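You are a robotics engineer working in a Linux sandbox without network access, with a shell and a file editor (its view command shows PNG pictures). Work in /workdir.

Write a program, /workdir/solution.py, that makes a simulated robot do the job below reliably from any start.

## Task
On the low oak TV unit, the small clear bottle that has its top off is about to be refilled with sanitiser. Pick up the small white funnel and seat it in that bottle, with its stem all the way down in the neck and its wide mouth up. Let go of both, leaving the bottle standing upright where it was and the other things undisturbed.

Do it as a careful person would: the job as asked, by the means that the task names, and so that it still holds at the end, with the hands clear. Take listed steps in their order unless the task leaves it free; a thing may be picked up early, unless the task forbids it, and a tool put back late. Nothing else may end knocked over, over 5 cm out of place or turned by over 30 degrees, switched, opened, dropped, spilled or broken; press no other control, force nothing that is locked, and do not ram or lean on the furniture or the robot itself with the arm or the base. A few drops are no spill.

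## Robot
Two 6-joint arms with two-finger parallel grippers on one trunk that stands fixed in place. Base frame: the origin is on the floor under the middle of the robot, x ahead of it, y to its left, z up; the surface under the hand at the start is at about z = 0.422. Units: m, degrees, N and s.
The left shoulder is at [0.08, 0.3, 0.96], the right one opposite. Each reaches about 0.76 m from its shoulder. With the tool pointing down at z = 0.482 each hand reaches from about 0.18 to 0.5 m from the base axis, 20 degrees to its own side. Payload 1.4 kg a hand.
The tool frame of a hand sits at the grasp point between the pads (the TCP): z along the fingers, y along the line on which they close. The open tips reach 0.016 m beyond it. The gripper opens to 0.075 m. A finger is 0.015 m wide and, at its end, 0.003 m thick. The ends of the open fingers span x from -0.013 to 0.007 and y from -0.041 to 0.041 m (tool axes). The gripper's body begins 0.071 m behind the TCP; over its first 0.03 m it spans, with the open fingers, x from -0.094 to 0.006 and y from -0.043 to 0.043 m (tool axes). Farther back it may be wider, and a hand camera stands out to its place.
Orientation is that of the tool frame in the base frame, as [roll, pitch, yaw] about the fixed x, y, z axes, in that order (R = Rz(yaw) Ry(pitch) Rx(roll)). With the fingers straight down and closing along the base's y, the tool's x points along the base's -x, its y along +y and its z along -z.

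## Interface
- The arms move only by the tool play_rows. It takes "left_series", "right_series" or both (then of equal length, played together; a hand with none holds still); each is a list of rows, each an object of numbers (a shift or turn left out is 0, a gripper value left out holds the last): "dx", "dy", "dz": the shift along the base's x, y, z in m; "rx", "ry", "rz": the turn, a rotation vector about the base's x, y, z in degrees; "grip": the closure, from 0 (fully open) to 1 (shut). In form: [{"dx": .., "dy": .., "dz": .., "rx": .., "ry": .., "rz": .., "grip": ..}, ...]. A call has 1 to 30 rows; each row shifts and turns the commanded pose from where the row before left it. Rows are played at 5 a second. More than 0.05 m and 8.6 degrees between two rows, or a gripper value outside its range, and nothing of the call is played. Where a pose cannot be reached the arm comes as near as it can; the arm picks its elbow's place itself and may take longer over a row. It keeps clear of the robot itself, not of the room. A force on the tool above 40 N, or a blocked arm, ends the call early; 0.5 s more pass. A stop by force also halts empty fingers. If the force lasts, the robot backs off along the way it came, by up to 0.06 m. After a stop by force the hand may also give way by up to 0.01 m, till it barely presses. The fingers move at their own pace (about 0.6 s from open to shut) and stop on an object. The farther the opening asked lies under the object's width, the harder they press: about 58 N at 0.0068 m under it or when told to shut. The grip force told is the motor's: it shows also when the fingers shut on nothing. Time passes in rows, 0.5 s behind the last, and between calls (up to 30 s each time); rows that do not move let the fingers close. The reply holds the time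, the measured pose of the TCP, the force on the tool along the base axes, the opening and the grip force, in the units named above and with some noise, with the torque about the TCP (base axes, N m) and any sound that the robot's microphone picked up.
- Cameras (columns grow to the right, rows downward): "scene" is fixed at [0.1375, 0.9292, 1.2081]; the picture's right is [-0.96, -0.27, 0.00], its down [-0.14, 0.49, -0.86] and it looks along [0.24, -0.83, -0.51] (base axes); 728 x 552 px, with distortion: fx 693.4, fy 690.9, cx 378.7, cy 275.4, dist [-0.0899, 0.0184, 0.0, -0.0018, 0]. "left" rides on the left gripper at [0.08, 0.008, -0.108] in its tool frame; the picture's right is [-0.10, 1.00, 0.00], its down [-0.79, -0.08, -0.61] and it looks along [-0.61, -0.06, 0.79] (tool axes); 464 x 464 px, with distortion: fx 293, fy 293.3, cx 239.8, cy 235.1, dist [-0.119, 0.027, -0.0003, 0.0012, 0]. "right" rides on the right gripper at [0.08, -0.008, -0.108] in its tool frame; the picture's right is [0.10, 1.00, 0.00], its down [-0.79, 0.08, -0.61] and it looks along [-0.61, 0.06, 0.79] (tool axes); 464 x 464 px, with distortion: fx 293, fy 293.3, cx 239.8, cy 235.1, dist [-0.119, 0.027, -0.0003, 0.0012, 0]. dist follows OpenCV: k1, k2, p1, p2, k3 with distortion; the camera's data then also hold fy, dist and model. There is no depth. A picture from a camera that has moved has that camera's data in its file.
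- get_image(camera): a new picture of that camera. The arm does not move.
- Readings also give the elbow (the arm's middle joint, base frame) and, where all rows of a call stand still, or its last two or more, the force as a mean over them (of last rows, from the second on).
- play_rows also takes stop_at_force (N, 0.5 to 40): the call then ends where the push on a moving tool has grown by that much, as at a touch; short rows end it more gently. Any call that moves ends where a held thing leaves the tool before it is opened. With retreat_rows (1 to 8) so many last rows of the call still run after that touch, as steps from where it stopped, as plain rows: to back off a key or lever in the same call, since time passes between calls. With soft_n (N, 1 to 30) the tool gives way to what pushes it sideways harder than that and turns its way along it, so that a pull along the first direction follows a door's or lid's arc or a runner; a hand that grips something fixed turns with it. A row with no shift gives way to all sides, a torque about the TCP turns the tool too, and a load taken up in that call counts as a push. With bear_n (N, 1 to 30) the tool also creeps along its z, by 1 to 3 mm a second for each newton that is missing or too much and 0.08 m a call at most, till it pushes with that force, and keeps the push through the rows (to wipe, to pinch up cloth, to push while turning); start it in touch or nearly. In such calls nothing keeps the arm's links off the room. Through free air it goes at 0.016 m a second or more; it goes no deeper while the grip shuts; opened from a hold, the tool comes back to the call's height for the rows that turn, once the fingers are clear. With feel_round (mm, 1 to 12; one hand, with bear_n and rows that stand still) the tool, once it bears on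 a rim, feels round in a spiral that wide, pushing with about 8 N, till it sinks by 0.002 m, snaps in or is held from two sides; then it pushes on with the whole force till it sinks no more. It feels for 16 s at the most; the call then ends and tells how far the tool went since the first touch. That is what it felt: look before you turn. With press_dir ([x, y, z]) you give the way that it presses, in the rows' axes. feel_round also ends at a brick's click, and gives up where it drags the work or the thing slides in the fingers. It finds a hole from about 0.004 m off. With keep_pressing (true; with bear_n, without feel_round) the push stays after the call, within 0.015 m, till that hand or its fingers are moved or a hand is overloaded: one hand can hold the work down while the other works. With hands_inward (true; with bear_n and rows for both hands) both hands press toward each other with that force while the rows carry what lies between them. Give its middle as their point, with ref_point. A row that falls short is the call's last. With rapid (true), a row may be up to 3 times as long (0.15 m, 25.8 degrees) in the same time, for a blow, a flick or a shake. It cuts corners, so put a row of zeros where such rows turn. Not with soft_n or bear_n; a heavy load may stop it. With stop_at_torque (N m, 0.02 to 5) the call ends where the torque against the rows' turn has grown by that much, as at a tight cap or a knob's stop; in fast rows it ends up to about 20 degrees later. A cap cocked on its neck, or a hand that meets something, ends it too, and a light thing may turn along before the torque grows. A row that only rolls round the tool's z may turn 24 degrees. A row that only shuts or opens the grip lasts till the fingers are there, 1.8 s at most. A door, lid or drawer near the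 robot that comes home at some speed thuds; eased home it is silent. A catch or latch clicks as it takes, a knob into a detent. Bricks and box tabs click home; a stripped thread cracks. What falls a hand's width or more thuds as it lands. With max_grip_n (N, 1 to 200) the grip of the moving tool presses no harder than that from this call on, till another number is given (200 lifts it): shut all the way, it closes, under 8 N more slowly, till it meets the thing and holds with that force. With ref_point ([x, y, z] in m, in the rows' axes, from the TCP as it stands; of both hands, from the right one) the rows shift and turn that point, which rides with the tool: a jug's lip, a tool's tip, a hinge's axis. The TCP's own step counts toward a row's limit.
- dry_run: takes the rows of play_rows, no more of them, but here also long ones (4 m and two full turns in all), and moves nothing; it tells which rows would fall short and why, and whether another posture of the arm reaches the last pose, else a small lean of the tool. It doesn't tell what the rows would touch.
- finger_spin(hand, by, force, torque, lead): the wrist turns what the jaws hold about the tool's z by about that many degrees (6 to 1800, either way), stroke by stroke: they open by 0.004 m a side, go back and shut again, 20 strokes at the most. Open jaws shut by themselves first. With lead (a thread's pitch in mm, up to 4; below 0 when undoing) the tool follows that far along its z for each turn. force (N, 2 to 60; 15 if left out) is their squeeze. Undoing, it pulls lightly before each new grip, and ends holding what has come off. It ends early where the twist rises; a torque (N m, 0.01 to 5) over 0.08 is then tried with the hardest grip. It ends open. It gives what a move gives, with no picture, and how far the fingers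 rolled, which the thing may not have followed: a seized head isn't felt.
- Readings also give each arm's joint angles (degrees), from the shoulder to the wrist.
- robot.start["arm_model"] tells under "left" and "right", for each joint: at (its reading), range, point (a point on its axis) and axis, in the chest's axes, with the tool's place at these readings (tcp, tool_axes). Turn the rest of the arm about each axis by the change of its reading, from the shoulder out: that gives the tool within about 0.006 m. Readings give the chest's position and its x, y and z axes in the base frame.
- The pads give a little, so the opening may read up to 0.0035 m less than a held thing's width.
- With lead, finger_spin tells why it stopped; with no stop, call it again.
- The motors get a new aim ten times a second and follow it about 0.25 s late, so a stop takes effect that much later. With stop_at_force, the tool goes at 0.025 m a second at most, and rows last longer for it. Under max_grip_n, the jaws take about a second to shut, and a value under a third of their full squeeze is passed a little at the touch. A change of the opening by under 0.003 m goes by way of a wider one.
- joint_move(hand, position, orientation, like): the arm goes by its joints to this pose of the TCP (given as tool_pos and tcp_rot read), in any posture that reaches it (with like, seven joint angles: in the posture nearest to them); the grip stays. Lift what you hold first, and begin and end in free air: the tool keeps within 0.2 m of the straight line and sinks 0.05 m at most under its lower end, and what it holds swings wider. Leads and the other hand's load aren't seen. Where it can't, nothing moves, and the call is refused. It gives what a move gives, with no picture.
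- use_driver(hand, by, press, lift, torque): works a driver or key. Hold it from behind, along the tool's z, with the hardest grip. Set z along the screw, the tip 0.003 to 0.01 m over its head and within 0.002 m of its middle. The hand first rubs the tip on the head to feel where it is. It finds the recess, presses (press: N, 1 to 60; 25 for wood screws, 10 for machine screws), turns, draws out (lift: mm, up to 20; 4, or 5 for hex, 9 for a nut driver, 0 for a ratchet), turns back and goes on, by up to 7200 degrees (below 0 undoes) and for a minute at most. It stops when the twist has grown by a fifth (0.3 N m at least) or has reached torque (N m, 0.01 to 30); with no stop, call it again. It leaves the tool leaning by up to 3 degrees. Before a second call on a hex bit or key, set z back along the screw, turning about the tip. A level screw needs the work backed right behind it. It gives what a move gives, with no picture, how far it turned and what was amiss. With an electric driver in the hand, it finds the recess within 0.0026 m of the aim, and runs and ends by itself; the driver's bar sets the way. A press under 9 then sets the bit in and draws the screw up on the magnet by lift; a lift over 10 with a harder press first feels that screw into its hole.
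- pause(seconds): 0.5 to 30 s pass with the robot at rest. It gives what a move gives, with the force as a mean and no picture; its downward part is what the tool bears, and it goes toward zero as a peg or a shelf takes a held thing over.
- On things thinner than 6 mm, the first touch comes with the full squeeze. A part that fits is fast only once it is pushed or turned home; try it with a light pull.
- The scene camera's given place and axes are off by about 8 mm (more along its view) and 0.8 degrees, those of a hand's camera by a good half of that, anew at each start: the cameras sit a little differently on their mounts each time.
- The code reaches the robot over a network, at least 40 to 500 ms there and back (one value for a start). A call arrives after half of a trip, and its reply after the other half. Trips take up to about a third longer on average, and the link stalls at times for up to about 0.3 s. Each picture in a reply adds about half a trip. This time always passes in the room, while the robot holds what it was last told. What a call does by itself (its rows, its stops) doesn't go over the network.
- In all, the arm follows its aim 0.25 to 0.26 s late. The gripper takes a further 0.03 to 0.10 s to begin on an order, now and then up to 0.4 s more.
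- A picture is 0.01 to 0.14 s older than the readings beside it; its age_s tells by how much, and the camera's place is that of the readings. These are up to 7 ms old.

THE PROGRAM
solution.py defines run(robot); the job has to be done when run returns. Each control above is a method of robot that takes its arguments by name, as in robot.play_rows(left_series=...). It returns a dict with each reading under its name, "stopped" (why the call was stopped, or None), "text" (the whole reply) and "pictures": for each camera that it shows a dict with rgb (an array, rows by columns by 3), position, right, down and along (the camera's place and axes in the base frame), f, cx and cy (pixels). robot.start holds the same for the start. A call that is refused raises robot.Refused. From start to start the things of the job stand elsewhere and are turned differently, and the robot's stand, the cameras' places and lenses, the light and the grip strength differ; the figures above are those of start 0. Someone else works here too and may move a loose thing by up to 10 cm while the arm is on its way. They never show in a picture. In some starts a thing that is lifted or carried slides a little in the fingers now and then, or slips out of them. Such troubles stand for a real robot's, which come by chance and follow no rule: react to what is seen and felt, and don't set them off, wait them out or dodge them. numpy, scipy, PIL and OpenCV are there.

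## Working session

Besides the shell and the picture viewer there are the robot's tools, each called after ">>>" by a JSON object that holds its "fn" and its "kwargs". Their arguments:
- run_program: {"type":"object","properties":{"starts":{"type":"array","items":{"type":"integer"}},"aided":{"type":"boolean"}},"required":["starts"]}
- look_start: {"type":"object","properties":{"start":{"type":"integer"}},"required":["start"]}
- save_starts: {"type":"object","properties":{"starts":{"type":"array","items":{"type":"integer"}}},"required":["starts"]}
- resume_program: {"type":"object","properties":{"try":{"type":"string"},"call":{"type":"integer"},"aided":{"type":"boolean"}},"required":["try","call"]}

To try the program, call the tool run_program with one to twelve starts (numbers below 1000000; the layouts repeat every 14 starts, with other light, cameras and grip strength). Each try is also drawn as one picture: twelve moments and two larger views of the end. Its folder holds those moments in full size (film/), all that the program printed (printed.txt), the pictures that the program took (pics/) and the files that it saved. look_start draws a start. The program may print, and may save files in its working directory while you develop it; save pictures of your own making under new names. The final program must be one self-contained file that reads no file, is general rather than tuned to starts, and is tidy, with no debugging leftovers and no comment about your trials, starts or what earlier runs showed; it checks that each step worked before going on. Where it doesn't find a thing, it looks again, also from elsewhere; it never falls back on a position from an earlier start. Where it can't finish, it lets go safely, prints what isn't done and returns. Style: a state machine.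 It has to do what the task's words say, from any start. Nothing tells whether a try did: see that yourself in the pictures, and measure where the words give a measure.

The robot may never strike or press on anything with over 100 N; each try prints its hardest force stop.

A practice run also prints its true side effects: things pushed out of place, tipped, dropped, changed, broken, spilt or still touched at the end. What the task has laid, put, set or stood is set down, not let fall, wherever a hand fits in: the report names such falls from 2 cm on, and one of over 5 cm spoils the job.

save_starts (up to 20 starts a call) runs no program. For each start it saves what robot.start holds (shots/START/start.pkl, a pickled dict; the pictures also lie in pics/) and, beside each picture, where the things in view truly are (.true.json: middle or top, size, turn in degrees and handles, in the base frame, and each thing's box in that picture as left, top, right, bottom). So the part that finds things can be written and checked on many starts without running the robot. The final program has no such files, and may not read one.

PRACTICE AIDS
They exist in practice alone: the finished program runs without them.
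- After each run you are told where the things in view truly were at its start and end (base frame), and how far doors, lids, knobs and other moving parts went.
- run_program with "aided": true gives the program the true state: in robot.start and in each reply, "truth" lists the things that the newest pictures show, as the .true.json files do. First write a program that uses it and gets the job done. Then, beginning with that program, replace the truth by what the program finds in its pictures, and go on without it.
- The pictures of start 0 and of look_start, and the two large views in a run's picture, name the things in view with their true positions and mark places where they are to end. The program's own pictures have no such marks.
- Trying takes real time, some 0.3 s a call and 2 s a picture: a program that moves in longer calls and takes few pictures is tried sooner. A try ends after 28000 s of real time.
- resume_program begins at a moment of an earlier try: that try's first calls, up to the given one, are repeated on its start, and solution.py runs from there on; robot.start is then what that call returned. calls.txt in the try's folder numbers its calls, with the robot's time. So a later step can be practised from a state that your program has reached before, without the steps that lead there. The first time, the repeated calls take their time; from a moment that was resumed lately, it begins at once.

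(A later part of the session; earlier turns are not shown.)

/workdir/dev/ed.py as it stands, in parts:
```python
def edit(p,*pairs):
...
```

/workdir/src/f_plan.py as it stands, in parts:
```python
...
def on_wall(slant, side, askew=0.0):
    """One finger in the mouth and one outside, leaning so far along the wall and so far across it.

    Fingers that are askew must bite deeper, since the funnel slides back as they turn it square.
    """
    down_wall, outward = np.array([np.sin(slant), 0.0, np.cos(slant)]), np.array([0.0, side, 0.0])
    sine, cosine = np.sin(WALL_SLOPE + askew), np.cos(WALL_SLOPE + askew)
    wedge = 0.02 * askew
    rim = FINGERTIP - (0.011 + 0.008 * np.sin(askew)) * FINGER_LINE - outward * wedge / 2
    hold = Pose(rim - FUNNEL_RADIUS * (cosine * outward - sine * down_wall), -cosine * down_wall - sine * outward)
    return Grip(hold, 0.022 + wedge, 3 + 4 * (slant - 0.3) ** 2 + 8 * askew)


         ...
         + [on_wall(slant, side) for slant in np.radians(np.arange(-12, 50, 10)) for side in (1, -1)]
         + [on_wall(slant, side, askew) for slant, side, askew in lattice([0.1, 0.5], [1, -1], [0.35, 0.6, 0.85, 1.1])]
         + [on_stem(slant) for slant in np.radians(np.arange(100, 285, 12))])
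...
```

```bash
cd /workdir; cat src/d_arm.py; cat dev/build.py; cat dev/exp6.py
```

```text
# ---------------------------------------------------------------- the arms

CLOSING_FORCE, HOLDING_FORCE = 6, 12
ROW_TIME = 0.2
BEND_PER_METRE = 3.5  # radians; keeps a stretched arm from whipping its elbow

# One finger in the tool frame, in mm, with y counted outward from its pad.
FINGER_EDGES = (
    [(-4.2, 0, 15), (-9.7, 0, 9), (-16.9, 0, 0), (-23, 0, -9), (-29.2, 0, -19), (-35.2, 0, -28)],
    [(7, 4.5, 13), (7, 6, 5), (7, 7.5, -5), (7, 10.7, -15), (7, 15, -25), (7, 19.1, -35)],
)
FINGER_HULL = np.array([(7, 0, 16), (-5, 0, 16), (7, 4, 15), (7, 0, -62), (7, 28, -62), (-55, 0, -62)]) / 1000
FINGER_FRAME = np.vstack([FINGER_HULL[:3] * 1000] + [along_lines(chain, 4)[0] for chain in (
    [(7, 0, -62), (7, 0, 16), (-5, 0, 16), (-35, 0, -28), (-60, 0, -50), (-94, 0, -60), (-94, 20, -60),
     (-40, 35, -62), (7, 35, -62), (7, 17, -30), (7, 4, 15)],
    [(-40, 35, -62), (-20, 12, -20)])]) / 1000
# Balls (x, y, z, radius) round the gripper's body, its shaft, and the camera on its stalk.
HAND_BALLS = np.array(
    [(x, y, -86, 17) for x in (-8, -43, -80) for y in (-30, 0, 30)]
    + [(-43, 0, z, 31) for z in (-120, -150, -180)]
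    + [(x, 0, -126, 9) for x in (0, 20, 40, 60)] + [(86, 0, -116, 24)]) / 1000


def both_fingers(points, gap):
    moved = points + np.multiply.outer(gap, [[0, 0.5, 0]])
    return np.stack([moved, moved * [1, -1, 1]], -3)


class Stopped(Exception):
    """A move was refused or ended early by the robot."""


class Arm:
    """One arm: its kinematics, and moves that allow for the friction in its joints.

    Joint angles here are: bearing, upper arm from the vertical, elbow's bend, wrist's bend,
    wrist's side bend and roll. Tool axes are the true ones, which differ from those read by `skew`.
    """

    LAG = np.radians([0.17, 0.8, 0.33, 0.45, 0.3, 0.35])  # a joint stops this far short of its aim
    MOST_LEAD = np.radians([0.5, 2.0, 1.5, 1.5, 1.0, 1.0])  # and is never aimed farther ahead than this
    NIMBLENESS = np.array([0.0, 0.0, 0.15, 1.0, 1.0, 0.0])  # how much each is used for the smallest moves

    def __init__(self, robot, name):
        self.robot, self.name = robot, name
        model = robot.start["arm_model"][name]
        moving = [0, 1, 3, 4, 5, 6]
        chest = np.array(robot.start["chest position"])
        points, tcp = np.array(model["point"])[moving] + chest, np.array(model["tcp"]) + chest
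        tool = Rotation.from_matrix(np.array(model["tool_axes"]).T).as_matrix()
        wrist = points[5] + tool[:, 2] * ((points[4] - points[5]) @ tool[:, 2])
        self.base = at_height(points[0], points[1, 2])
        self.links = length(np.diff([self.base, *points[1:4], wrist], axis=0))
        self.wrist = (wrist - tcp) @ tool
        self.skew = np.eye(3)
        at = self.solve(tcp, tool)[0]
        signs = np.sign(dot(self.chain(at)[3], np.array(model["axis"])[moving]))
        spans = np.radians(np.array(model["range"]) - np.array(model["at"])[:, None])[moving]
        self.limits = np.sort(at[:, None] + signs[:, None] * spans).T
        self.mount = None  # how far the camera sits from its given place, in the tool frame
        self.finger_views = []
        self.table_error = 0.0  # how much too high its readings put the table
        self.read(robot.start)
        self.aim, self.aim_known = self.joints, False
        view = View(robot.start["pictures"][name])
        self.camera_pos, self.camera_axes = (view.pos - self.pos) @ self.read_rot, self.read_rot.T @ view.axes

    def read(self, reply):
        self.pos = np.array(reply[self.name + "_tool_pos"], float)
        self.read_rot = Rotation.from_euler("xyz", reply[self.name + "_tcp_rot"], degrees=True).as_matrix()
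        self.gap = reply[self.name + "_finger_gap"]
        self.motors = list(reply[self.name + "_joint angles"])

    @property
    def rot(self):
        return self.read_rot @ self.skew

    @property
    def joints(self):
        return self.solve(self.pos, self.rot)[0]

    def to_tool(self, pose):
        return Pose((pose.pos - self.pos) @ self.rot, pose.axis @ self.rot)

    def from_tool(self, pose):
        return Pose(self.pos + self.rot @ pose.pos, self.rot @ pose.axis)

    def solve(self, pos, rot):
        """Joint angles for tool poses, and the reach that is left at each."""
        rot = rot @ self.skew.T
        wrist = pos + rot @ self.wrist - self.base
        around = np.arctan2(wrist[..., 1], wrist[..., 0])
        ahead, side = bearing(around), bearing(around + np.pi / 2)
        z = rot[..., 2]
        pitch = np.arctan2(dot(z, ahead), z[..., 2]) % (2 * np.pi)
        side_bend = np.arcsin(np.clip(dot(z, side), -1, 1))
        level_y = unit(side - z * dot(z, side)[..., None])
        roll = np.arctan2(dot(np.cross(level_y, rot[..., 1]), z), dot(level_y, rot[..., 1]))
        offset, upper, fore, last = self.links
        out = dot(wrist, ahead) - offset - last * np.sin(pitch)
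        rise = wrist[..., 2] - last * np.cos(pitch)
        span = np.hypot(out, rise)
        elbow = np.arccos(np.clip((span ** 2 - upper ** 2 - fore ** 2) / (2 * upper * fore), -1, 1))
        shoulder = np.arctan2(out, rise) - np.arctan2(fore * np.sin(elbow), upper + fore * np.cos(elbow))
        joints = np.stack([around, shoulder, elbow, pitch - shoulder - elbow, side_bend, roll], -1)
        return joints, upper + fore - span

    def chain(self, joints):
        """Tool position and axes as they would be read, then the joints' places and axes."""
        around, shoulder, elbow, bend, side_bend, roll = np.moveaxis(joints, -1, 0)[..., None]
        ahead, side = bearing(around[..., 0]), bearing(around[..., 0] + np.pi / 2)
        places = [self.base + 0 * ahead]
        for link, pitch in zip(self.links, (np.pi / 2, shoulder, shoulder + elbow, shoulder + elbow + bend)):
            way = ahead * np.sin(pitch) + UP * np.cos(pitch)
            places.append(places[-1] + link * way)
        z = way * np.cos(side_bend) + side * np.sin(side_bend)
        level_y = side * np.cos(side_bend) - way * np.sin(side_bend)
        y = level_y * np.cos(roll) + np.cross(z, level_y) * np.sin(roll)
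        rot = np.stack([np.cross(y, z), y, z], -1)
        axes = [UP + 0 * ahead, side, side, side, np.cross(way, side), z]
        return places[-1] - rot @ self.wrist, rot, np.stack(places + places[-1:], -2), np.stack(axes, -2)

    def can_take(self, joints, spare, with_reserve=False):
        least, margins = (0.004, np.radians([4.5, 2.3, 4.5, 4.5, 4.5, 4.5])) if with_reserve else (-0.002, np.full(6, 0.02))
        toward_chest = joints[..., 1] / 2 - joints[..., 0] * np.sign(self.base[1])
        in_range = np.all((joints > self.limits[0] + margins) & (joints < self.limits[1] - margins), -1)
        return (spare > least) & in_range & (toward_chest < np.radians(104) - margins[0])

    def levers(self, joints, point):
        """How a point in the tool frame moves for each radian of each joint, and how the tool turns."""
        pos, rot, places, axes = self.chain(joints)
        return np.cross(axes, pos + rot @ self.skew @ point - places), axes

    def balls(self, joints, gap, held=None):
        """Centres and radii of balls that cover the fingers, the hand, a held funnel and the forearm."""
        pos, rot, places, axes = self.chain(joints)
        fingers = both_fingers(FINGER_FRAME, gap + np.zeros(len(pos))).reshape(len(pos), -1, 3)
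        solid = np.vstack([HAND_BALLS] + ([np.r_[held.pos - 0.018 * held.axis, 0.03]] if held else []))
        hand = [pos[:, None] + part @ np.swapaxes(rot @ self.skew, 1, 2) for part in (fingers, solid[:, :3])]
        elbow, bend, wrist = (places[:, k] for k in (2, 3, 4))
        motor = wrist - 0.058 * axes[:, 4]
        links = [motor, (motor + bend) / 2] + [bend + (elbow - bend) * share for share in (0, 0.2, 0.4, 0.6)]
        radii = np.r_[np.zeros(fingers.shape[1]), solid[:, 3], np.full(len(links), 0.045)]
        return np.concatenate(hand + [np.stack(links, 1)], 1), radii

    def line(self, pos, rot, start=None):
        """Joint angles along a straight move, and whether the arm can make it."""
        start_pos, start_rot = start or (self.pos, self.rot)
        shares = np.linspace(0, 1, 9)[:, None]
        rots = turn(shares * Rotation.from_matrix(rot @ start_rot.T).as_rotvec()) @ start_rot
        joints, spare = self.solve(start_pos + shares * (pos - start_pos), rots)
        return joints, self.can_take(joints, spare)[1:].all()

    def play(self, rows, **options):
        for first in range(0, len(rows), 30):
            try:
                reply = self.robot.play_rows(**{self.name + "_series": rows[first:first + 30]}, **options)
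            except self.robot.Refused as refusal:
                self.aim, self.aim_known = self.joints, False
                raise Stopped(str(refusal)) from refusal
            self.read(reply)
            if reply["stopped"] or "out of reach" in reply["text"]:
                self.aim, self.aim_known = self.joints, False
                raise Stopped(reply["stopped"] or "out of reach")

    def settle_aim(self):
        """Command the pose that the hand has, in free air; only then is it known exactly what the motors aim at."""
        joints, angles = self.joints, Rotation.from_matrix(self.read_rot).as_euler("xyz", degrees=True)
        try:
            self.read(self.robot.joint_move(hand=self.name, position=self.pos.tolist(),
                                            orientation=angles.tolist(), like=self.motors))
        except self.robot.Refused:
            return
        self.aim, self.aim_known = joints, True

    def follow(self, path, speed, creeping=False):
        """Move along a path of joint angles, aiming each joint ahead by what it will lag.

        When creeping, each joint is instead aimed on from its last aim, so that one that has stuck comes loose.
        """
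        path = np.vstack([self.joints, path])
        pos, rot = self.chain(path)[:2]
        turned = Rotation.from_matrix(rot[1:] @ np.swapaxes(rot[:-1], -1, -2)).magnitude()
        bent = np.abs(np.diff(path[:, 1:4], axis=0)).max(axis=1)
        spans = [length(np.diff(pos, axis=0)) / speed, turned / np.radians(25), bent / (BEND_PER_METRE * speed)]
        times = np.r_[0, np.cumsum(np.max(spans, axis=0))]
        moments = np.linspace(0, times[-1], 2 + int(times[-1] / ROW_TIME))
        steps = np.column_stack([np.interp(moments, times, angles) for angles in path.T])
        aims, lead = [self.aim], self.aim - self.joints
        kept = np.clip(lead, -self.MOST_LEAD, self.MOST_LEAD)
        least, most = (np.minimum(kept, 0), np.maximum(kept, 0)) if creeping else (-self.LAG, self.LAG)
        for before, after in zip(steps, steps[1:]):
            lead = np.clip(lead + 6 * (after - before), least, most)
            aims.append(np.clip(after + lead, self.limits[0] + 0.003, self.limits[1] - 0.003))
        pos, rot = self.chain(np.array(aims))[:2]
        turns = Rotation.from_matrix(rot[1:] @ np.swapaxes(rot[:-1], -1, -2)).as_rotvec(degrees=True)
        rows = [dict(zip(("dx", "dy", "dz", "rx", "ry", "rz"), row))
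                for row in np.hstack([np.diff(pos, axis=0), turns]).tolist()]
        self.aim = aims[-1]
        self.play(rows + [{"dx": 0.0}] * 2)
        trace("follow", move=self.chain(path[-1])[0] - self.chain(path[0])[0], miss=self.pos - self.chain(path[-1])[0], jm=np.degrees(self.joints - path[-1]) / 1000, lag=np.degrees(self.aim - self.joints) / 1000)

    def move(self, pos, rot, speed=0.04):
        path, possible = self.line(pos, rot)
        if possible:
            self.follow(path, speed)
        return possible

    def shift(self, by, point=np.zeros(3), speed=0.04):
        """Move a point of the tool frame straight. Near full stretch the tool tilts a little to spare the elbow."""
        path = [self.joints]
        for _ in range(12):
            levers, axes = self.levers(path[-1], point)
            shares = np.linalg.solve(np.eye(6) + 10 * axes @ axes.T, levers)
            path.append(path[-1] + shares @ np.linalg.solve(levers.T @ shares, by / 12))
        possible = self.can_take(path[-1], 0)
        if possible:
            self.follow(path, speed)
        return possible

    def creep(self, point, by, ways, drop=0.0):
        """Move such a point slightly along two ways, and lower it along its arc round the shoulder."""
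        levers = self.levers(self.joints, point)[0]
        shares = self.NIMBLENESS[:, None] * (levers @ ways)
        change = shares @ np.linalg.solve(ways.T @ levers.T @ shares + 4e-4 * np.eye(2), by @ ways)
        change[1] = -drop / levers[1, 2]
        self.follow(self.joints + change, 0.03, creeping=True)

    def trim(self, point, target, ways, tolerance):
        """Creep till such a point is at the target, along two ways."""
        for _ in range(6):
            miss = target - self.pos - self.rot @ point
            if length(miss @ ways) < tolerance:
                break
            self.creep(point, 0.8 * miss, ways)

    def set_fingers(self, gap):
        self.play([{"grip": 1 - gap / OPEN_GAP}] + [{"dx": 0.0}] * 3, max_grip_n=CLOSING_FORCE)

    def shut(self):
        self.set_fingers(0.0)
        self.play([{"dx": 0.0}] * 3)
        self.play([{"grip": 1.0}] + [{"dx": 0.0}] * 3, max_grip_n=HOLDING_FORCE)

    def holds_something(self):
        self.play([{"grip": 1.0}] + [{"dx": 0.0}] * 5)
        return self.gap > 0.0006

    def look(self):
        """A picture from this hand, with the camera put where it truly is and the hand blanked."""
        view = View(self.robot.get_image(camera=self.name)["pictures"][self.name])
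        self.read_rot = view.axes @ self.camera_axes.T
        self.pos = view.pos - self.read_rot @ self.camera_pos
        view.pos, view.axes = self.camera_pos, self.camera_axes
        if self.gap > 0.06 and len(self.finger_views) < 4:
            self.finger_views.append(finger_scores(view, self.gap))
            scores = np.sum(self.finger_views, axis=0)
            self.mount = MOUNT_SHIFTS[scores > scores.max() - 0.01 * len(self.finger_views)].mean(axis=0)
        view.pos = view.pos + self.mount
        for finger in both_fingers(FINGER_HULL, self.gap):
            view.blank(finger)
        view.blank(lattice([0.007, -0.06], [-0.075, 0.075], [-0.062, -0.1]))
        view.pos, view.axes = self.pos + self.rot @ view.pos, self.rot @ view.axes
        return view

    def level(self, view, seen, true=UP):
        """Correct the tool's axes and the view by a seen direction whose true one is known."""
        fix = turn(turn_onto(seen, true)) if degrees_between(seen, true) < 10 else np.eye(3)
        self.skew = self.read_rot.T @ fix @ self.rot
        view.pos, view.axes = self.pos + fix @ (view.pos - self.pos), fix @ view.axes
        return lambda pose: Pose(self.pos + fix @ (pose.pos - self.pos), fix @ pose.axis)


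MOUNT_SHIFTS = lattice(np.arange(-10, 10.1, 1), np.arange(-8, 8.1, 0.5), np.arange(-13, 13.1, 1)) / 1000


def finger_scores(view, gap):
    """How well the fingers' edges fit a picture, given in the tool frame, for each shift of the camera."""
    brightness = view.rgb.mean(axis=2)
    scores = 0
    for edge, outward in zip(FINGER_EDGES, (-1, 1)):
        for points, side in zip(both_fingers(along_lines(edge, 2)[0] / 1000, gap), (1, -1)):
            pixels = view.project(points - MOUNT_SHIFTS[:, None])
            across = unit(view.project(points + [0, 0.001 * side * outward, 0]) - view.project(points))
            inner, outer = sample(view.rgb, pixels - across), sample(view.rgb, pixels + across)
            dark = (sample(brightness, pixels - 4 * across) < 90) & (sample(view.wood, pixels - 4 * across) < 0.5)
            contrast = length(outer - inner)
            scores += (dark * contrast / (contrast + 25)).mean(axis=1) / 4
    return scores - 0.01 * dot(MOUNT_SHIFTS, MOUNT_SHIFTS) / 0.006 ** 2
import glob,sys
src=''.join(open(f).read() for f in sorted(glob.glob('/workdir/src/*.py')))
open('/workdir/dev/core.py','w').write(src)
if len(sys.argv)>1:
    open('/workdir/solution.py','w').write(src+''.join('\n\n'+open(f).read() for f in sys.argv[1:] if f!='final'))
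_MAX_SURVEYS = 12
_plan = plan; _STAGE = [0]; _trace = trace; _rng = np.random.default_rng(1)
_ASK = [None, 0.039, 0.044, 0.034, 0.039, 0.044, 0.029]
def trace(tag, **k):
    if tag == "state" and k["name"] == "survey" and _LAST.get("shut"): _STAGE[0] += 1; _LAST["shut"] = False
    if tag == "shut": _LAST["shut"] = True
    _trace(tag, **k)
def plan(room, arms, failures, first_arm=None, holding=None):
    if _STAGE[0] >= len(_ASK): return None
    places = [p for p in resting_places(room) if p.axis[2] < .8]; places = [places[i] for i in _rng.permutation(len(places))[:40]]
    want = _ASK[_STAGE[0]]
    grips = [holding] if holding else [g for g in GRIPS if abs(g.opening - want) < 3e-4] if want and room.funnel.axis[2] < .8 else GRIPS
    best = (np.inf, None)
    for arm in [first_arm] if first_arm else arms:
        start = 0 if holding else tool_poses(room, arm, grips, room.funnel)[2].min(1) + [g.cost for g in grips]
        for p in places:
            c = start + 0.5 * tool_poses(room, arm, grips, p, SPINS[::2])[2].min(1)
            if c.min() < best[0]: best = (c.min(), Leg(arm, grips[c.argmin()], p))
    if not best[1] and not holding: return _plan(room, arms, failures, first_arm) and _plan(room, arms, failures, first_arm)._replace(target=min(places, key=lambda p: tool_poses(room, _plan(room, arms, failures, first_arm).arm, [_plan(room, arms, failures, first_arm).grip], p)[2].min())) if 0 else _any(room, arms, first_arm, places)
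    return best[1] or _plan(room, arms, failures, first_arm, holding)
_choose = Job.choose
def choose(self): return _choose(self) if _STAGE[0] < len(_ASK) else None
Job.choose = choose

def _any(room, arms, first_arm, places):
    best = (np.inf, None)
    for arm in [first_arm] if first_arm else arms:
        start = tool_poses(room, arm, GRIPS, room.funnel)[2].min(1) + [g.cost for g in GRIPS]
        for p in places[:15]:
            c = start + 0.5 * tool_poses(room, arm, GRIPS, p, SPINS[::2])[2].min(1)
            if c.min() < best[0]: best = (c.min(), Leg(arm, GRIPS[c.argmin()], p))
    return best[1]
```

```bash
cd /workdir/dev; python3 - <<'E'
from ed import edit
edit('/workdir/src/f_plan.py',
 ("3 + 4 * (slant - 0.3) ** 2 + 8 * askew)", "3 + 4 * (slant - 0.3) ** 2 + 30 * askew ** 2)"),
 ("[0.35, 0.6, 0.85, 1.1]", "[0.35, 0.6, 0.85]"))
E
cd ..; python3 dev/build.py dev/hook.py; cat dev/hook.py; cat dev/ed.py; cat dev/t_cov5.py; cat dev/t_why.py
```

```text
import pickle as _pk, time as _tm, traceback as _tb
_LOG = []; _TR = open("trace.txt", "w") if __name__ != "core" else None
_LAST = {}; _COUNT = {}; _MAX_SURVEYS = 7
def _f(v, k=1000): return "[" + " ".join("%.1f" % (x * k) for x in v) + "]"
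def _p(p):
    if not p: return "None"
    if p.axis[2] > .9: return _f(p.pos) + _f(np.degrees(p.axis[:2]), 1)
    return _f(p.pos) + "<yaw %.0f tilt %.0f>" % (np.degrees(np.arctan2(p.axis[1], p.axis[0])), np.degrees(np.arccos(p.axis[2])))
def _say(*a):
    print(*a, file=_TR, flush=True)
def _truth():
    out = ""
    for t in _LAST.get("truth", []):
        if t["name"] == "small funnel": out += " TF%s t%s" % ([round(c * 1000) for c in t["centre"]], t["tilt"])
        if t["name"] == "small white-topped spray bottle": out += " TB%s t%s" % ([round(c * 1000) for c in t["centre"][:2]], t["tilt"])
    return out
def trace(tag, **k):
    n = len(_LOG)
    if tag == "state":
        a = k["job"].arm
        _COUNT[k["name"]] = _COUNT.get(k["name"], 0) + 1
        if _COUNT.get("survey", 0) > _MAX_SURVEYS or _COUNT.get("align", 0) > 9: raise RuntimeError("dev abort")
        _say("== %s call %d t=%.0f %s %s gap %.1f held %s" % (k["name"], n, _LAST.get("clock", 0), a.name, _f(a.pos), a.gap * 1000, _p(k["job"].held)))
    elif tag in ("find_near", "track"):
        _say("  #%d %s %s %.2f %s d%s" % (n, tag, "F" if k["shape"] is FUNNEL else "B", k["agree"], _p(k["pose"]), _f(k["pose"].pos - k["expected"].pos) if k["pose"] else ""), _truth())
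        _FITS.append((n, tag, "F" if k["shape"] is FUNNEL else "B", k["view"].pos, k["view"].axes, k["pose"] and tuple(k["pose"]), k["agree"], tuple(k["expected"]), np.packbits(k["view"].free > .5)))
    elif tag == "room":
        r = k["room"]
        _FITS.append((n, "room", "R", [(v.pos, v.axes, np.packbits(v.free > .5)) for v in k["views"]], None, None, 0, None))
        _say("  room F", _p(r.funnel), "B", _p(r.bottle), [_f(p.top) for p in r.posts], r.wall and (round(np.degrees(np.arctan2(r.wall[0][1], r.wall[0][0]))), round(r.wall[1], 3)), _truth())
    elif tag == "plan":
        l = k["leg"]
        _say("  plan", l and (l.arm.name, "A" if l.grip.opening > .06 else "C" if l.grip.opening < .02 else "B" if l.grip.opening < .023 else "DEFG"[np.searchsorted([.03, .035, .04], l.grip.opening)], _f(l.grip.hold.pos), _f(l.grip.hold.axis, 100), round(np.degrees(np.arctan2(-l.grip.hold.axis[0], -l.grip.hold.axis[2]))), _p(l.target)))
    else:
        _say("  " + tag, *["%s %s" % (a, _p(b) if isinstance(b, Pose) else _f(b) if isinstance(b, np.ndarray) else b) for a, b in k.items()])
_FITS = []
class _Spy:
    def __init__(self, robot): self._r = robot; self.start = robot.start; self.Refused = robot.Refused
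    def __getattr__(self, name):
        def call(**k):
            r = getattr(self._r, name)(**k)
            _LAST.update({a: r[a] for a in ("truth", "clock") if a in r})
            _LOG.append((name, k, _slim(r)))
            return r
        return call
def _slim(r):
    r = dict(r)
    r["pictures"] = {c: {a: b for a, b in p.items() if a != "rgb"} for c, p in (r.get("pictures") or {}).items()}
    return r
_run = run
def run(robot):
    t0 = _tm.process_time()
    try:
        _run(_Spy(robot))
    except Exception:
        _say(_tb.format_exc()); print(_tb.format_exc()[-60:])
    finally:
        _say("cpu %.0f" % (_tm.process_time() - t0))
        _pk.dump(dict(start=_slim(robot.start), log=_LOG, fits=_FITS), open("log.pkl", "wb"))
def edit(p,*pairs):
    p='/workdir/src/'+p; s=open(p).read()
    for a,b in pairs:
        if isinstance(a,tuple):
            i=s.index(a[0]); j=s.index(a[1],i); s=s[:i]+b+s[j:]
        else:
            assert s.count(a)==1,(s.count(a),a); s=s.replace(a,b)
    open(p,'w').write(s)
from t_cov4 import *
def edge(slant, side, lean, depth=.009):
    down_wall, outward = np.array([np.sin(slant), 0.0, np.cos(slant)]), np.array([0.0, side, 0.0])
    sine, cosine = np.sin(lean), np.cos(lean); wedge=depth*np.tan(lean-np.radians(33))
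    middle = np.array([0.001, 0.0, 0.016]) - depth * FINGER_LINE - FUNNEL_RADIUS * (cosine * outward - sine * down_wall) - outward*wedge/2
    return Grip(Pose(middle, -cosine * down_wall - sine * outward), 0.02+wedge, 8, False)
FAM={'cur':GRIPS,'B+':FAM['B+'][:2],'B-':FAM['B-'][:4],'Ashal':FAM['Ashal'],
 **{'E%d'%l:[edge(s,side,np.radians(l)) for s in np.radians([-12,2,17,32,46]) for side in(1,-1)] for l in(45,60,75,90)}}
if __name__=='__main__':
    out=[]
    for s,room,arms,F in cases():
        out.append((s,F,{n:np.vstack([slack(room,a,g,F) for a in arms]) for n,g in FAM.items()}))
    pickle.dump([(s,tuple(F),d) for s,F,d in out],open('/tmp/cov4.pkl','wb'))
from t_opts import *
def room_of(s):
    room,arms,p=true_room(s); away=bearing(np.radians(-45.)); room.wall=(away,.189+p@away); return room,arms
def why(room,arm,grips,target,spins=SPINS):
    frames = np.array([frame_along(grip.hold.axis).T for grip in grips])
    rots = frame_along(target.axis) @ turn(spins[:, None] * UP) @ frames[:, None]
    pos = target.pos - np.einsum("gsij,gj->gsi", rots, [grip.hold.pos for grip in grips])
    openings = np.array([[grip.opening] for grip in grips]); upward = rots[..., 2, :]
    fingers = (upward * [1, 0, 1]) @ FINGER_FRAME.T - np.abs(upward[..., 1:2]) * (FINGER_FRAME[:, 1] + openings[..., None] / 2)
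    body = upward @ HAND_BALLS[:, :3].T - HAND_BALLS[:, 3] - 0.008
    over = pos[..., 2] + np.minimum(fingers.min(axis=-1), body.min(axis=-1)) - TABLE_Z
    G,S=np.nonzero((over>-.004)&(upward[...,2]<-.1)); p,r=pos[G,S],rots[G,S]
    q,sp=arm.solve(p,r); qb,spb=arm.solve(p+STAND_OFF*way_out(r),r)
    lim=lambda q:np.degrees(np.minimum(q-arm.limits[0],arm.limits[1]-q))
    gap=room.clearance(*arm.balls(q,openings[G,0])); gb=room.clearance(*arm.balls(qb,OPEN_GAP))
    v=np.column_stack([-over[G,S]*1000,(r[:,2,2]+.3)*50,(0.004-sp)*1000,(0.004-spb)*1000,4.5-lim(q).min(1),4.5-lim(qb).min(1),(0.008-gap)*1000,(0.003-gb)*1000])
    tot=np.maximum(v,0).sum(1)
    for k in np.argsort(tot)[:6]: print(arm.name[0],name(grips[G[k]]),round(np.degrees(spins[S[k]])),'tot %.1f'%tot[k],dict((n,round(x,1)) for n,x in zip('table down spare spareb lim limb gap gapb'.split(),v[k].tolist()) if x>0),np.degrees(q[k]).round())
def lie(centre,yaw):
    st=lying(np.radians(yaw)); return Pose(np.r_[centre,0]+st.pos+0.0205*st.axis*LEVEL,st.axis)
if __name__=='__main__':
  for s,c,yaw in((10,[.536,-.022],82),(9,[.634,.186],-91)):
    room,arms=room_of(s); print(s,np.degrees(arms[0].limits).round())
    for a in arms: why(room,a,GRIPS,lie(c,yaw))Traceback (most recent call last):
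  File "<stdin>", line 2, in <module>
  File "/workdir/dev/ed.py", line 2, in edit
    p='/workdir/src/'+p; s=open(p).read()
                           ~~~~^^^
FileNotFoundError: [Errno 2] No such file or directory: '/workdir/src//workdir/src/f_plan.py'
```

>>> {"fn": "run_program", "kwargs": {"starts": [42,46,49,51,52,44,53,55], "aided": true}}

```text
start 42: the program ran to its end; ended at 127 s after 58 calls; force stops 0; side effects: none; picture: runs/025_start42/film.png
truly, at the start (base frame, m): small funnel middle [0.536, 0.137, 0.445], turned -7.0 degrees; small white-topped spray bottle middle [0.486, -0.017, 0.467], turned -60.0 degrees; large black pump head middle [0.409, -0.158, 0.654], slid to -0.0 (shut 0.0, open 0.014); large black pump top middle [0.405, -0.163, 0.531], turned 165.0 degrees; large black-topped pump bottle middle [0.405, -0.163, 0.52], turned 165.0 degrees; small pink pump middle [0.565, -0.005, 0.533], slid to -0.0 (shut 0.0, open 0.006); pink pump top middle [0.561, -0.001, 0.474], turned -41.0 degrees; pink spray button middle [0.623, 0.057, 0.533], slid to -0.0 (shut 0.0, open 0.005); clear spray cover middle [0.623, 0.057, 0.529], turned -35.0 degrees; small pink-topped lotion bottle middle [0.561, -0.001, 0.467], turned -41.0 degrees; pink spray top middle [0.623, 0.057, 0.475], turned -35.0 degrees; small pink-topped spray bottle middle [0.623, 0.057, 0.467], turned -35.0 degrees
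truly, at the end (base frame, m): small funnel middle [0.486, -0.017, 0.515], turned 12.0 degrees; small white-topped spray bottle middle [0.486, -0.017, 0.467], turned -60.0 degrees; large black pump head middle [0.409, -0.158, 0.654], slid to -0.0 (shut 0.0, open 0.014); large black pump top middle [0.405, -0.163, 0.531], turned 165.0 degrees; large black-topped pump bottle middle [0.405, -0.163, 0.52], turned 165.0 degrees
truly, parts that move: large black pump head slides from 0 (shut) to 14 (open) mm: -0 at the start, -0 to -0 on the way, -0 at the end; small pink pump slides from 0 (shut) to 6 (open) mm: -0 at the start, -0 to -0 on the way, -0 at the end; pink spray button slides from 0 (shut) to 5 (open) mm: -0 at the start, -0 to -0 on the way, -0 at the end; white spray button slides from 0 (shut) to 5 (open) mm: -0 at the start, -0 to -0 on the way, -0 at the end
Done: the funnel is seated in the bottle.

start 46: the program ran to its end; ended at 186 s after 98 calls; force stops 0; side effects: none; picture: runs/025_start46/film.png
truly, at the start (base frame, m): small funnel middle [0.589, 0.19, 0.445], turned -132.0 degrees; small white-topped spray bottle middle [0.453, -0.035, 0.467], turned -133.0 degrees; large black pump head middle [0.409, -0.158, 0.654], slid to -0.0 (shut 0.0, open 0.014); large black pump top middle [0.405, -0.163, 0.531], turned 165.0 degrees; large black-topped pump bottle middle [0.405, -0.163, 0.52], turned 165.0 degrees; small pink pump middle [0.565, -0.005, 0.533], slid to -0.0 (shut 0.0, open 0.006); pink pump top middle [0.561, -0.001, 0.474], turned -41.0 degrees; pink spray button middle [0.623, 0.057, 0.533], slid to -0.0 (shut 0.0, open 0.005); clear spray cover middle [0.623, 0.057, 0.529], turned -35.0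 degrees; small pink-topped lotion bottle middle [0.561, -0.001, 0.467], turned -41.0 degrees; pink spray top middle [0.623, 0.057, 0.475], turned -35.0 degrees; small pink-topped spray bottle middle [0.623, 0.057, 0.467], turned -35.0 degrees
truly, at the end (base frame, m): small funnel middle [0.453, -0.035, 0.515], turned 164.0 degrees; small white-topped spray bottle middle [0.453, -0.035, 0.467], turned -133.0 degrees; large black pump head middle [0.409, -0.158, 0.654], slid to -0.0 (shut 0.0, open 0.014); large black pump top middle [0.405, -0.163, 0.531], turned 165.0 degrees; large black-topped pump bottle middle [0.405, -0.163, 0.52], turned 165.0 degrees
truly, parts that move: large black pump head slides from 0 (shut) to 14 (open) mm: -0 at the start, -0 to -0 on the way, -0 at the end; small pink pump slides from 0 (shut) to 6 (open) mm: -0 at the start, -0 to -0 on the way, -0 at the end; pink spray button slides from 0 (shut) to 5 (open) mm: -0 at the start, -0 to -0 on the way, -0 at the end; white spray button slides from 0 (shut) to 5 (open) mm: -0 at the start, -0 to -0 on the way, -0 at the end
Done: the funnel is seated in the bottle.

start 49: the program ran to its end; ended at 131 s after 56 calls; force stops 0; side effects: none; picture: runs/025_start49/film.png
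truly, at the start (base frame, m): small funnel middle [0.602, 0.188, 0.445], turned -130.0 degrees; small white-topped spray bottle middle [0.499, 0.015, 0.467], turned -10.0 degrees; large black pump head middle [0.409, -0.158, 0.654], slid to -0.0 (shut 0.0, open 0.014); large black pump top middle [0.405, -0.163, 0.531], turned 165.0 degrees; large black-topped pump bottle middle [0.405, -0.163, 0.52], turned 165.0 degrees; small pink pump middle [0.565, -0.005, 0.533], slid to -0.0 (shut 0.0, open 0.006); pink pump top middle [0.561, -0.001, 0.474], turned -41.0 degrees; pink spray button middle [0.623, 0.057, 0.533], slid to -0.0 (shut 0.0, open 0.005); clear spray cover middle [0.623, 0.057, 0.529], turned -35.0 degrees; pink spray top middle [0.623, 0.057, 0.475], turned -35.0 degrees; small pink-topped lotion bottle middle [0.561, -0.001, 0.467], turned -41.0 degrees; small pink-topped spray bottle middle [0.623, 0.057, 0.467], turned -35.0 degrees
truly, at the end (base frame, m): small funnel middle [0.498, 0.015, 0.515], turned -139.0 degrees; small white-topped spray bottle middle [0.498, 0.015, 0.467], turned -10.0 degrees; large black pump head middle [0.409, -0.158, 0.654], slid to -0.0 (shut 0.0, open 0.014); large black pump top middle [0.405, -0.163, 0.531], turned 165.0 degrees; large black-topped pump bottle middle [0.405, -0.163, 0.52], turned 165.0 degrees
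truly, parts that move: large black pump head slides from 0 (shut) to 14 (open) mm: -0 at the start, -0 to -0 on the way, -0 at the end; small pink pump slides from 0 (shut) to 6 (open) mm: -0 at the start, -0 to -0 on the way, -0 at the end; pink spray button slides from 0 (shut) to 5 (open) mm: -0 at the start, -0 to -0 on the way, -0 at the end; white spray button slides from 0 (shut) to 5 (open) mm: -0 at the start, -0 to -0 on the way, -0 at the end
Done: the funnel is seated in the bottle.

start 51: the program ran to its end; ended at 145 s after 59 calls; force stops 0; side effects: none; picture: runs/025_start51/film.png
truly, at the start (base frame, m): small funnel middle [0.56, 0.16, 0.445], turned -67.0 degrees; small white-topped spray bottle middle [0.477, 0.087, 0.467], turned 123.0 degrees; large black pump head middle [0.444, -0.123, 0.654], slid to -0.0 (shut 0.0, open 0.014); large black pump top middle [0.441, -0.128, 0.531], turned 165.0 degrees; large black-topped pump bottle middle [0.441, -0.128, 0.52], turned 165.0 degrees; small pink pump middle [0.6, 0.031, 0.533], slid to -0.0 (shut 0.0, open 0.006); pink pump top middle [0.596, 0.034, 0.474], turned -41.0 degrees; pink spray button middle [0.658, 0.092, 0.533], slid to -0.0 (shut 0.0, open 0.005); clear spray cover middle [0.658, 0.092, 0.529], turned -35.0 degrees; small pink-topped lotion bottle middle [0.596, 0.034, 0.467], turned -41.0 degrees
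truly, at the end (base frame, m): small funnel middle [0.477, 0.087, 0.515], turned -43.0 degrees; small white-topped spray bottle middle [0.477, 0.087, 0.467], turned 123.0 degrees; large black pump head middle [0.444, -0.123, 0.654], slid to -0.0 (shut 0.0, open 0.014); large black pump top middle [0.441, -0.128, 0.531], turned 165.0 degrees; large black-topped pump bottle middle [0.441, -0.128, 0.52], turned 165.0 degrees
truly, parts that move: large black pump head slides from 0 (shut) to 14 (open) mm: -0 at the start, -0 to -0 on the way, -0 at the end; small pink pump slides from 0 (shut) to 6 (open) mm: -0 at the start, -0 to -0 on the way, -0 at the end; pink spray button slides from 0 (shut) to 5 (open) mm: -0 at the start, -0 to -0 on the way, -0 at the end; white spray button slides from 0 (shut) to 5 (open) mm: -0 at the start, -0 to -0 on the way, -0 at the end
Done: the funnel is seated in the bottle.

start 52: the program ran to its end; ended at 177 s after 68 calls; force stops 0; side effects: none; picture: runs/025_start52/film.png
truly, at the start (base frame, m): small funnel middle [0.545, 0.07, 0.445], turned 173.0 degrees; small white-topped spray bottle middle [0.452, -0.163, 0.467], turned 140.0 degrees; large black pump head middle [0.409, -0.229, 0.654], slid to -0.0 (shut 0.0, open 0.014); large black pump top middle [0.405, -0.234, 0.531], turned 165.0 degrees; large black-topped pump bottle middle [0.405, -0.234, 0.52], turned 165.0 degrees; small pink pump middle [0.565, -0.075, 0.533], slid to -0.0 (shut 0.0, open 0.006); pink pump top middle [0.561, -0.072, 0.474], turned -41.0 degrees; small pink-topped lotion bottle middle [0.561, -0.072, 0.467], turned -41.0 degrees; pink spray button middle [0.623, -0.014, 0.533], slid to -0.0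 (shut 0.0, open 0.005); clear spray cover middle [0.623, -0.014, 0.529], turned -35.0 degrees; pink spray top middle [0.623, -0.014, 0.475], turned -35.0 degrees; small pink-topped spray bottle middle [0.623, -0.014, 0.467], turned -35.0 degrees
truly, at the end (base frame, m): small funnel middle [0.452, -0.163, 0.515], turned 146.0 degrees; small white-topped spray bottle middle [0.452, -0.163, 0.467], turned 140.0 degrees; large black pump head middle [0.409, -0.229, 0.654], slid to -0.0 (shut 0.0, open 0.014); large black pump top middle [0.405, -0.234, 0.531], turned 165.0 degrees; large black-topped pump bottle middle [0.405, -0.234, 0.52], turned 165.0 degrees; small pink pump middle [0.565, -0.075, 0.533], slid to -0.0 (shut 0.0, open 0.006)
truly, parts that move: large black pump head slides from 0 (shut) to 14 (open) mm: -0 at the start, -0 to -0 on the way, -0 at the end; small pink pump slides from 0 (shut) to 6 (open) mm: -0 at the start, -0 to -0 on the way, -0 at the end; pink spray button slides from 0 (shut) to 5 (open) mm: -0 at the start, -0 to -0 on the way, -0 at the end; white spray button slides from 0 (shut) to 5 (open) mm: -0 at the start, -0 to -0 on the way, -0 at the end
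Done: the funnel is seated in the bottle.

start 44: the program ran to its end; ended at 277 s after 113 calls; force stops 0; side effects: none; picture: runs/025_start44/film.png
truly, at the start (base frame, m): small funnel middle [0.53, 0.112, 0.445], turned 147.0 degrees; small white-topped spray bottle middle [0.621, -0.085, 0.467], turned 98.0 degrees; large black pump head middle [0.409, -0.158, 0.654], slid to -0.0 (shut 0.0, open 0.014); large black pump top middle [0.405, -0.163, 0.531], turned 165.0 degrees; large black-topped pump bottle middle [0.405, -0.163, 0.52], turned 165.0 degrees; small pink pump middle [0.565, -0.005, 0.533], slid to -0.0 (shut 0.0, open 0.006); pink pump top middle [0.561, -0.001, 0.474], turned -41.0 degrees; pink spray button middle [0.623, 0.057, 0.533], slid to -0.0 (shut 0.0, open 0.005); clear spray cover middle [0.623, 0.057, 0.529], turned -35.0 degrees; pink spray top middle [0.623, 0.057, 0.475], turned -35.0 degrees; small pink-topped lotion bottle middle [0.561, -0.001, 0.467], turned -41.0 degrees; small pink-topped spray bottle middle [0.623, 0.057, 0.467], turned -35.0 degrees
truly, at the end (base frame, m): small funnel middle [0.621, -0.084, 0.515], turned 118.0 degrees; small white-topped spray bottle middle [0.621, -0.084, 0.467], turned 97.0 degrees; large black pump head middle [0.409, -0.158, 0.654], slid to -0.0 (shut 0.0, open 0.014); large black pump top middle [0.405, -0.163, 0.531], turned 165.0 degrees; large black-topped pump bottle middle [0.405, -0.163, 0.52], turned 165.0 degrees
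truly, parts that move: large black pump head slides from 0 (shut) to 14 (open) mm: -0 at the start, -0 to -0 on the way, -0 at the end; small pink pump slides from 0 (shut) to 6 (open) mm: -0 at the start, -0 to -0 on the way, -0 at the end; pink spray button slides from 0 (shut) to 5 (open) mm: -0 at the start, -0 to -0 on the way, -0 at the end; white spray button slides from 0 (shut) to 5 (open) mm: -0 at the start, -0 to -0 on the way, -0 at the end
Done: the funnel is seated in the bottle.

start 53: the program ran to its end; ended at 138 s after 63 calls; force stops 0; side effects: none; picture: runs/025_start53/film.png
truly, at the start (base frame, m): small funnel middle [0.426, 0.028, 0.445], turned -70.0 degrees; small white-topped spray bottle middle [0.626, -0.129, 0.467], turned -176.0 degrees; large black pump head middle [0.409, -0.158, 0.654], slid to -0.0 (shut 0.0, open 0.014); large black pump top middle [0.405, -0.163, 0.531], turned 165.0 degrees; large black-topped pump bottle middle [0.405, -0.163, 0.52], turned 165.0 degrees; small pink pump middle [0.565, -0.005, 0.533], slid to -0.0 (shut 0.0, open 0.006); pink spray button middle [0.623, 0.057, 0.533], slid to -0.0 (shut 0.0, open 0.005); pink pump top middle [0.561, -0.001, 0.474], turned -41.0 degrees; clear spray cover middle [0.623, 0.057, 0.529], turned -35.0 degrees; pink spray top middle [0.623, 0.057, 0.475], turned -35.0 degrees; small pink-topped lotion bottle middle [0.561, -0.001, 0.467], turned -41.0 degrees; small pink-topped spray bottle middle [0.623, 0.057, 0.467], turned -35.0 degrees
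truly, at the end (base frame, m): small funnel middle [0.626, -0.129, 0.515], turned -125.0 degrees; small white-topped spray bottle middle [0.626, -0.129, 0.467], turned -176.0 degrees; large black pump head middle [0.409, -0.158, 0.654], slid to -0.0 (shut 0.0, open 0.014); large black pump top middle [0.405, -0.163, 0.531], turned 165.0 degrees; large black-topped pump bottle middle [0.405, -0.163, 0.52], turned 165.0 degrees
truly, parts that move: large black pump head slides from 0 (shut) to 14 (open) mm: -0 at the start, -0 to -0 on the way, -0 at the end; small pink pump slides from 0 (shut) to 6 (open) mm: -0 at the start, -0 to -0 on the way, -0 at the end; pink spray button slides from 0 (shut) to 5 (open) mm: -0 at the start, -0 to -0 on the way, -0 at the end; white spray button slides from 0 (shut) to 5 (open) mm: -0 at the start, -0 to -0 on the way, -0 at the end
Done: the funnel is seated in the bottle.

start 55: the program ran to its end; ended at 198 s after 62 calls; force stops 0; side effects: none; picture: runs/025_start55/film.png
truly, at the start (base frame, m): small funnel middle [0.504, 0.022, 0.445], turned 142.0 degrees; small white-topped spray bottle middle [0.639, -0.097, 0.467], turned -24.0 degrees; large black pump head middle [0.444, -0.193, 0.654], slid to -0.0 (shut 0.0, open 0.014); large black pump top middle [0.441, -0.199, 0.531], turned 165.0 degrees; large black-topped pump bottle middle [0.441, -0.199, 0.52], turned 165.0 degrees; small pink pump middle [0.6, -0.04, 0.533], slid to -0.0 (shut 0.0, open 0.006); pink spray button middle [0.658, 0.022, 0.533], slid to -0.0 (shut 0.0, open 0.005); clear spray cover middle [0.658, 0.022, 0.529], turned -35.0 degrees; pink pump top middle [0.596, -0.037, 0.474], turned -41.0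 degrees; pink spray top middle [0.658, 0.022, 0.475], turned -35.0 degrees; small pink-topped lotion bottle middle [0.596, -0.037, 0.467], turned -41.0 degrees; small pink-topped spray bottle middle [0.658, 0.022, 0.467], turned -35.0 degrees
truly, at the end (base frame, m): small funnel middle [0.639, -0.097, 0.515], turned 158.0 degrees; small white-topped spray bottle middle [0.639, -0.097, 0.467], turned -24.0 degrees; large black pump head middle [0.444, -0.193, 0.654], slid to -0.0 (shut 0.0, open 0.014); large black pump top middle [0.441, -0.199, 0.531], turned 165.0 degrees; large black-topped pump bottle middle [0.441, -0.199, 0.52], turned 165.0 degrees
truly, parts that move: large black pump head slides from 0 (shut) to 14 (open) mm: -0 at the start, -0 to -0 on the way, -0 at the end; small pink pump slides from 0 (shut) to 6 (open) mm: -0 at the start, -0 to -0 on the way, -0 at the end; pink spray button slides from 0 (shut) to 5 (open) mm: -0 at the start, -0 to -0 on the way, -0 at the end; white spray button slides from 0 (shut) to 5 (open) mm: -0 at the start, -0 to -0 on the way, -0 at the end
Done: the funnel is seated in the bottle.
```

```bash
cd /workdir/dev; python3 - <<'E'
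from ed import edit
edit('f_plan.py',
 ("3 + 4 * (slant - 0.3) ** 2 + 8 * askew)", "3 + 4 * (slant - 0.3) ** 2 + 30 * askew ** 2)"),
 ("[0.35, 0.6, 0.85, 1.1]", "[0.35, 0.6, 0.85]"))
E
cd ..; python3 dev/build.py dev/hook.py; bash dev/sum.sh 025; cat dev/t_cov4.py dev/t_opts.py
```

```text
025_start42: survey choose (lA34>538) approach reach (lA30>538) grip carry align enter insert check finish cpu 44 t=121
025_start44: survey choose (lA38>469) approach reach (lA38>469) grip carry set_down survey choose (rA46>538) approach reach (rA42>538) grip carry align enter insert check finish cpu 107 t=271
025_start46: survey choose (lA46>538) approach reach (lA42>538) grip carry align enter withdraw align recover choose (lA49>545) carry align recover choose (lA49>540) carry align enter insert check finish cpu 69 t=181
025_start49: survey choose (lA48>538) approach reach (lA46>538) grip carry align enter insert check finish cpu 51 t=125
025_start51: survey choose (lA42>538) approach reach (lA42>538) grip carry align enter insert check finish cpu 45 t=139
025_start52: survey choose (lB38>538) approach reach (lB38>538) grip carry align enter insert check finish cpu 59 t=163
025_start53: survey choose (rA46>538) approach reach (rA46>538) grip carry align enter insert check finish cpu 58 t=131
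025_start55: survey choose (rB28>538) approach reach (rA42>538) grip carry align enter insert check finish cpu 105 t=191
from t_why import *
import time,pickle
def cases(per=30,seed=0):
    rng=np.random.default_rng(seed)
    for s in range(14):
        room,arms=room_of(s); aw,w=room.wall; k=0; F0=room.funnel.pos*LEVEL
        while k<per:
            p=F0+bearing(rng.uniform(0,6.28))*rng.uniform(.055,.10)
            if p@aw<w-.335 or min(length((p-q)*LEVEL) for q in [t.top for t in room.posts]+[room.bottle.pos])<.055: continue
            k+=1; yield s,room,arms,lie(p[:2],rng.uniform(0,360))
def slack(room,arm,grips,target,spins=SPINS):
    """least violation per grip, and its parts"""
    frames = np.array([frame_along(grip.hold.axis).T for grip in grips])
    rots = frame_along(target.axis) @ turn(spins[:, None] * UP) @ frames[:, None]
    pos = target.pos - np.einsum("gsij,gj->gsi", rots, [grip.hold.pos for grip in grips])
    openings = np.array([[grip.opening] for grip in grips]); upward = rots[..., 2, :]
    fingers = (upward * [1, 0, 1]) @ FINGER_FRAME.T - np.abs(upward[..., 1:2]) * (FINGER_FRAME[:, 1] + openings[..., None] / 2)
    body = upward @ HAND_BALLS[:, :3].T - HAND_BALLS[:, 3] - 0.008
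    over = pos[..., 2] + np.minimum(fingers.min(axis=-1), body.min(axis=-1)) - TABLE_Z
    G,S=np.nonzero((over>0)&(upward[...,2]<-.3)); p,r=pos[G,S]-UP*.007,rots[G,S]
    if not len(G): return np.zeros((0,7))
    q,sp=arm.solve(p,r); qb,spb=arm.solve(p+STAND_OFF*way_out(r),r)
    lim=lambda q:np.degrees(np.minimum(q-arm.limits[0],arm.limits[1]-q).min(1))
    chest=lambda q:104-np.degrees(q[:,1]/2-q[:,0]*np.sign(arm.base[1]))
    gap=room.clearance(*arm.balls(q,openings[G,0]))+.007*0; gb=room.clearance(*arm.balls(qb,OPEN_GAP))
    return np.column_stack([G,np.minimum(sp,spb)*1000,np.minimum(lim(q),chest(q)),np.minimum(lim(qb),chest(qb)),gap*1000,gb*1000,over[G,S]*1000])
FAM={'cur':GRIPS,
 'Aneg':[across_rim(s,.008,1.5) for s in np.radians(np.arange(-132,-30,6))],
 'Ashal':[across_rim(s,.004,1.5) for s in np.radians(np.arange(-30,135,6))],
 'B+':[on_wall(s,side) for s in np.radians([58,68]) for side in (1,-1)],
 'B-':[on_wall(s,side) for s in np.radians([-22,-32,-42,-52]) for side in (1,-1)],
 'Cmore':[on_stem(s) for s in np.radians([64,76,88,292,304])]}
if __name__=='__main__':
    out=[]
    for s,room,arms,F in cases():
        out.append((s,F,{n:np.vstack([slack(room,a,g,F) for a in arms]) for n,g in FAM.items()}))
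    pickle.dump([(s,tuple(F),d) for s,F,d in out],open('/tmp/cov4.pkl','wb'))
from replay import *
def true_room(s):
    d,T=load(s); room=Room.__new__(Room); c=lambda n:np.array(T[n]['centre'])
    room.funnel=Pose(at_height(c(FN),STANDING.pos[2]),UP); room.bottle=Pose(at_height(c(BN),.513),UP)
    p=c('large black-topped pump bottle'); room.posts=[Post(at_height(p,TABLE_Z+.2),.045),Post(at_height(p,TABLE_Z+.25),.035)]
    room.posts+=[Post(at_height(p+o,.546),.018) for o in([.156,.162,0],[.218,.22,0])]
    r=Fake(); r.start=d; return room,[Arm(r,'left'),Arm(r,'right')],p
def name(g): return ('A' if g.opening>.06 else 'C' if g.opening<.02 else 'B' if g.opening<.023 else 'DEFG'[np.searchsorted([.03,.035,.04],g.opening)])+'%d'%round(np.degrees(np.arctan2(-g.hold.axis[0],-g.hold.axis[2])))+('' if g.opening>.03 else '+-'[int(g.hold.axis[1]>0)])+("'" if g.cost==1.5 else '')
if __name__=='__main__':
    for s,wall in((13,None),(11,None),(2,None)):
        room,arms,p=true_room(s); away=bearing(np.radians(-45.)); 
        room.wall=(away,float(sys.argv[1])+p@away); a=arms[1]; print('layout',s,'wall',room.wall[1],'bottle to wall',room.wall[1]-room.bottle.pos@away)
        pos,rots,costs=tool_poses(room,a,GRIPS,seated_in(room.bottle)); out=[]
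        for g in range(len(GRIPS)):
            if not np.isfinite(costs[g].min()): continue
            k=costs[g].argmin(); q,sp=a.solve(pos[g,k],rots[g,k]); gap=room.clearance(*a.balls(q[None],GRIPS[g].opening),False)[0]
            ok=np.isfinite(costs[g]); best=np.degrees(a.solve(pos[g,ok],rots[g,ok])[0][:,2]).max()
            out.append((costs[g,k]+GRIPS[g].cost,name(GRIPS[g]),np.degrees(q).round(),'spare %.0f gap %.0f'%(sp*1000,gap*1000),'max elbow %.0f'%best))
        for o in sorted(out,key=lambda o:o[0])[:9]: print(' %.1f'%o[0],*o[1:])
```

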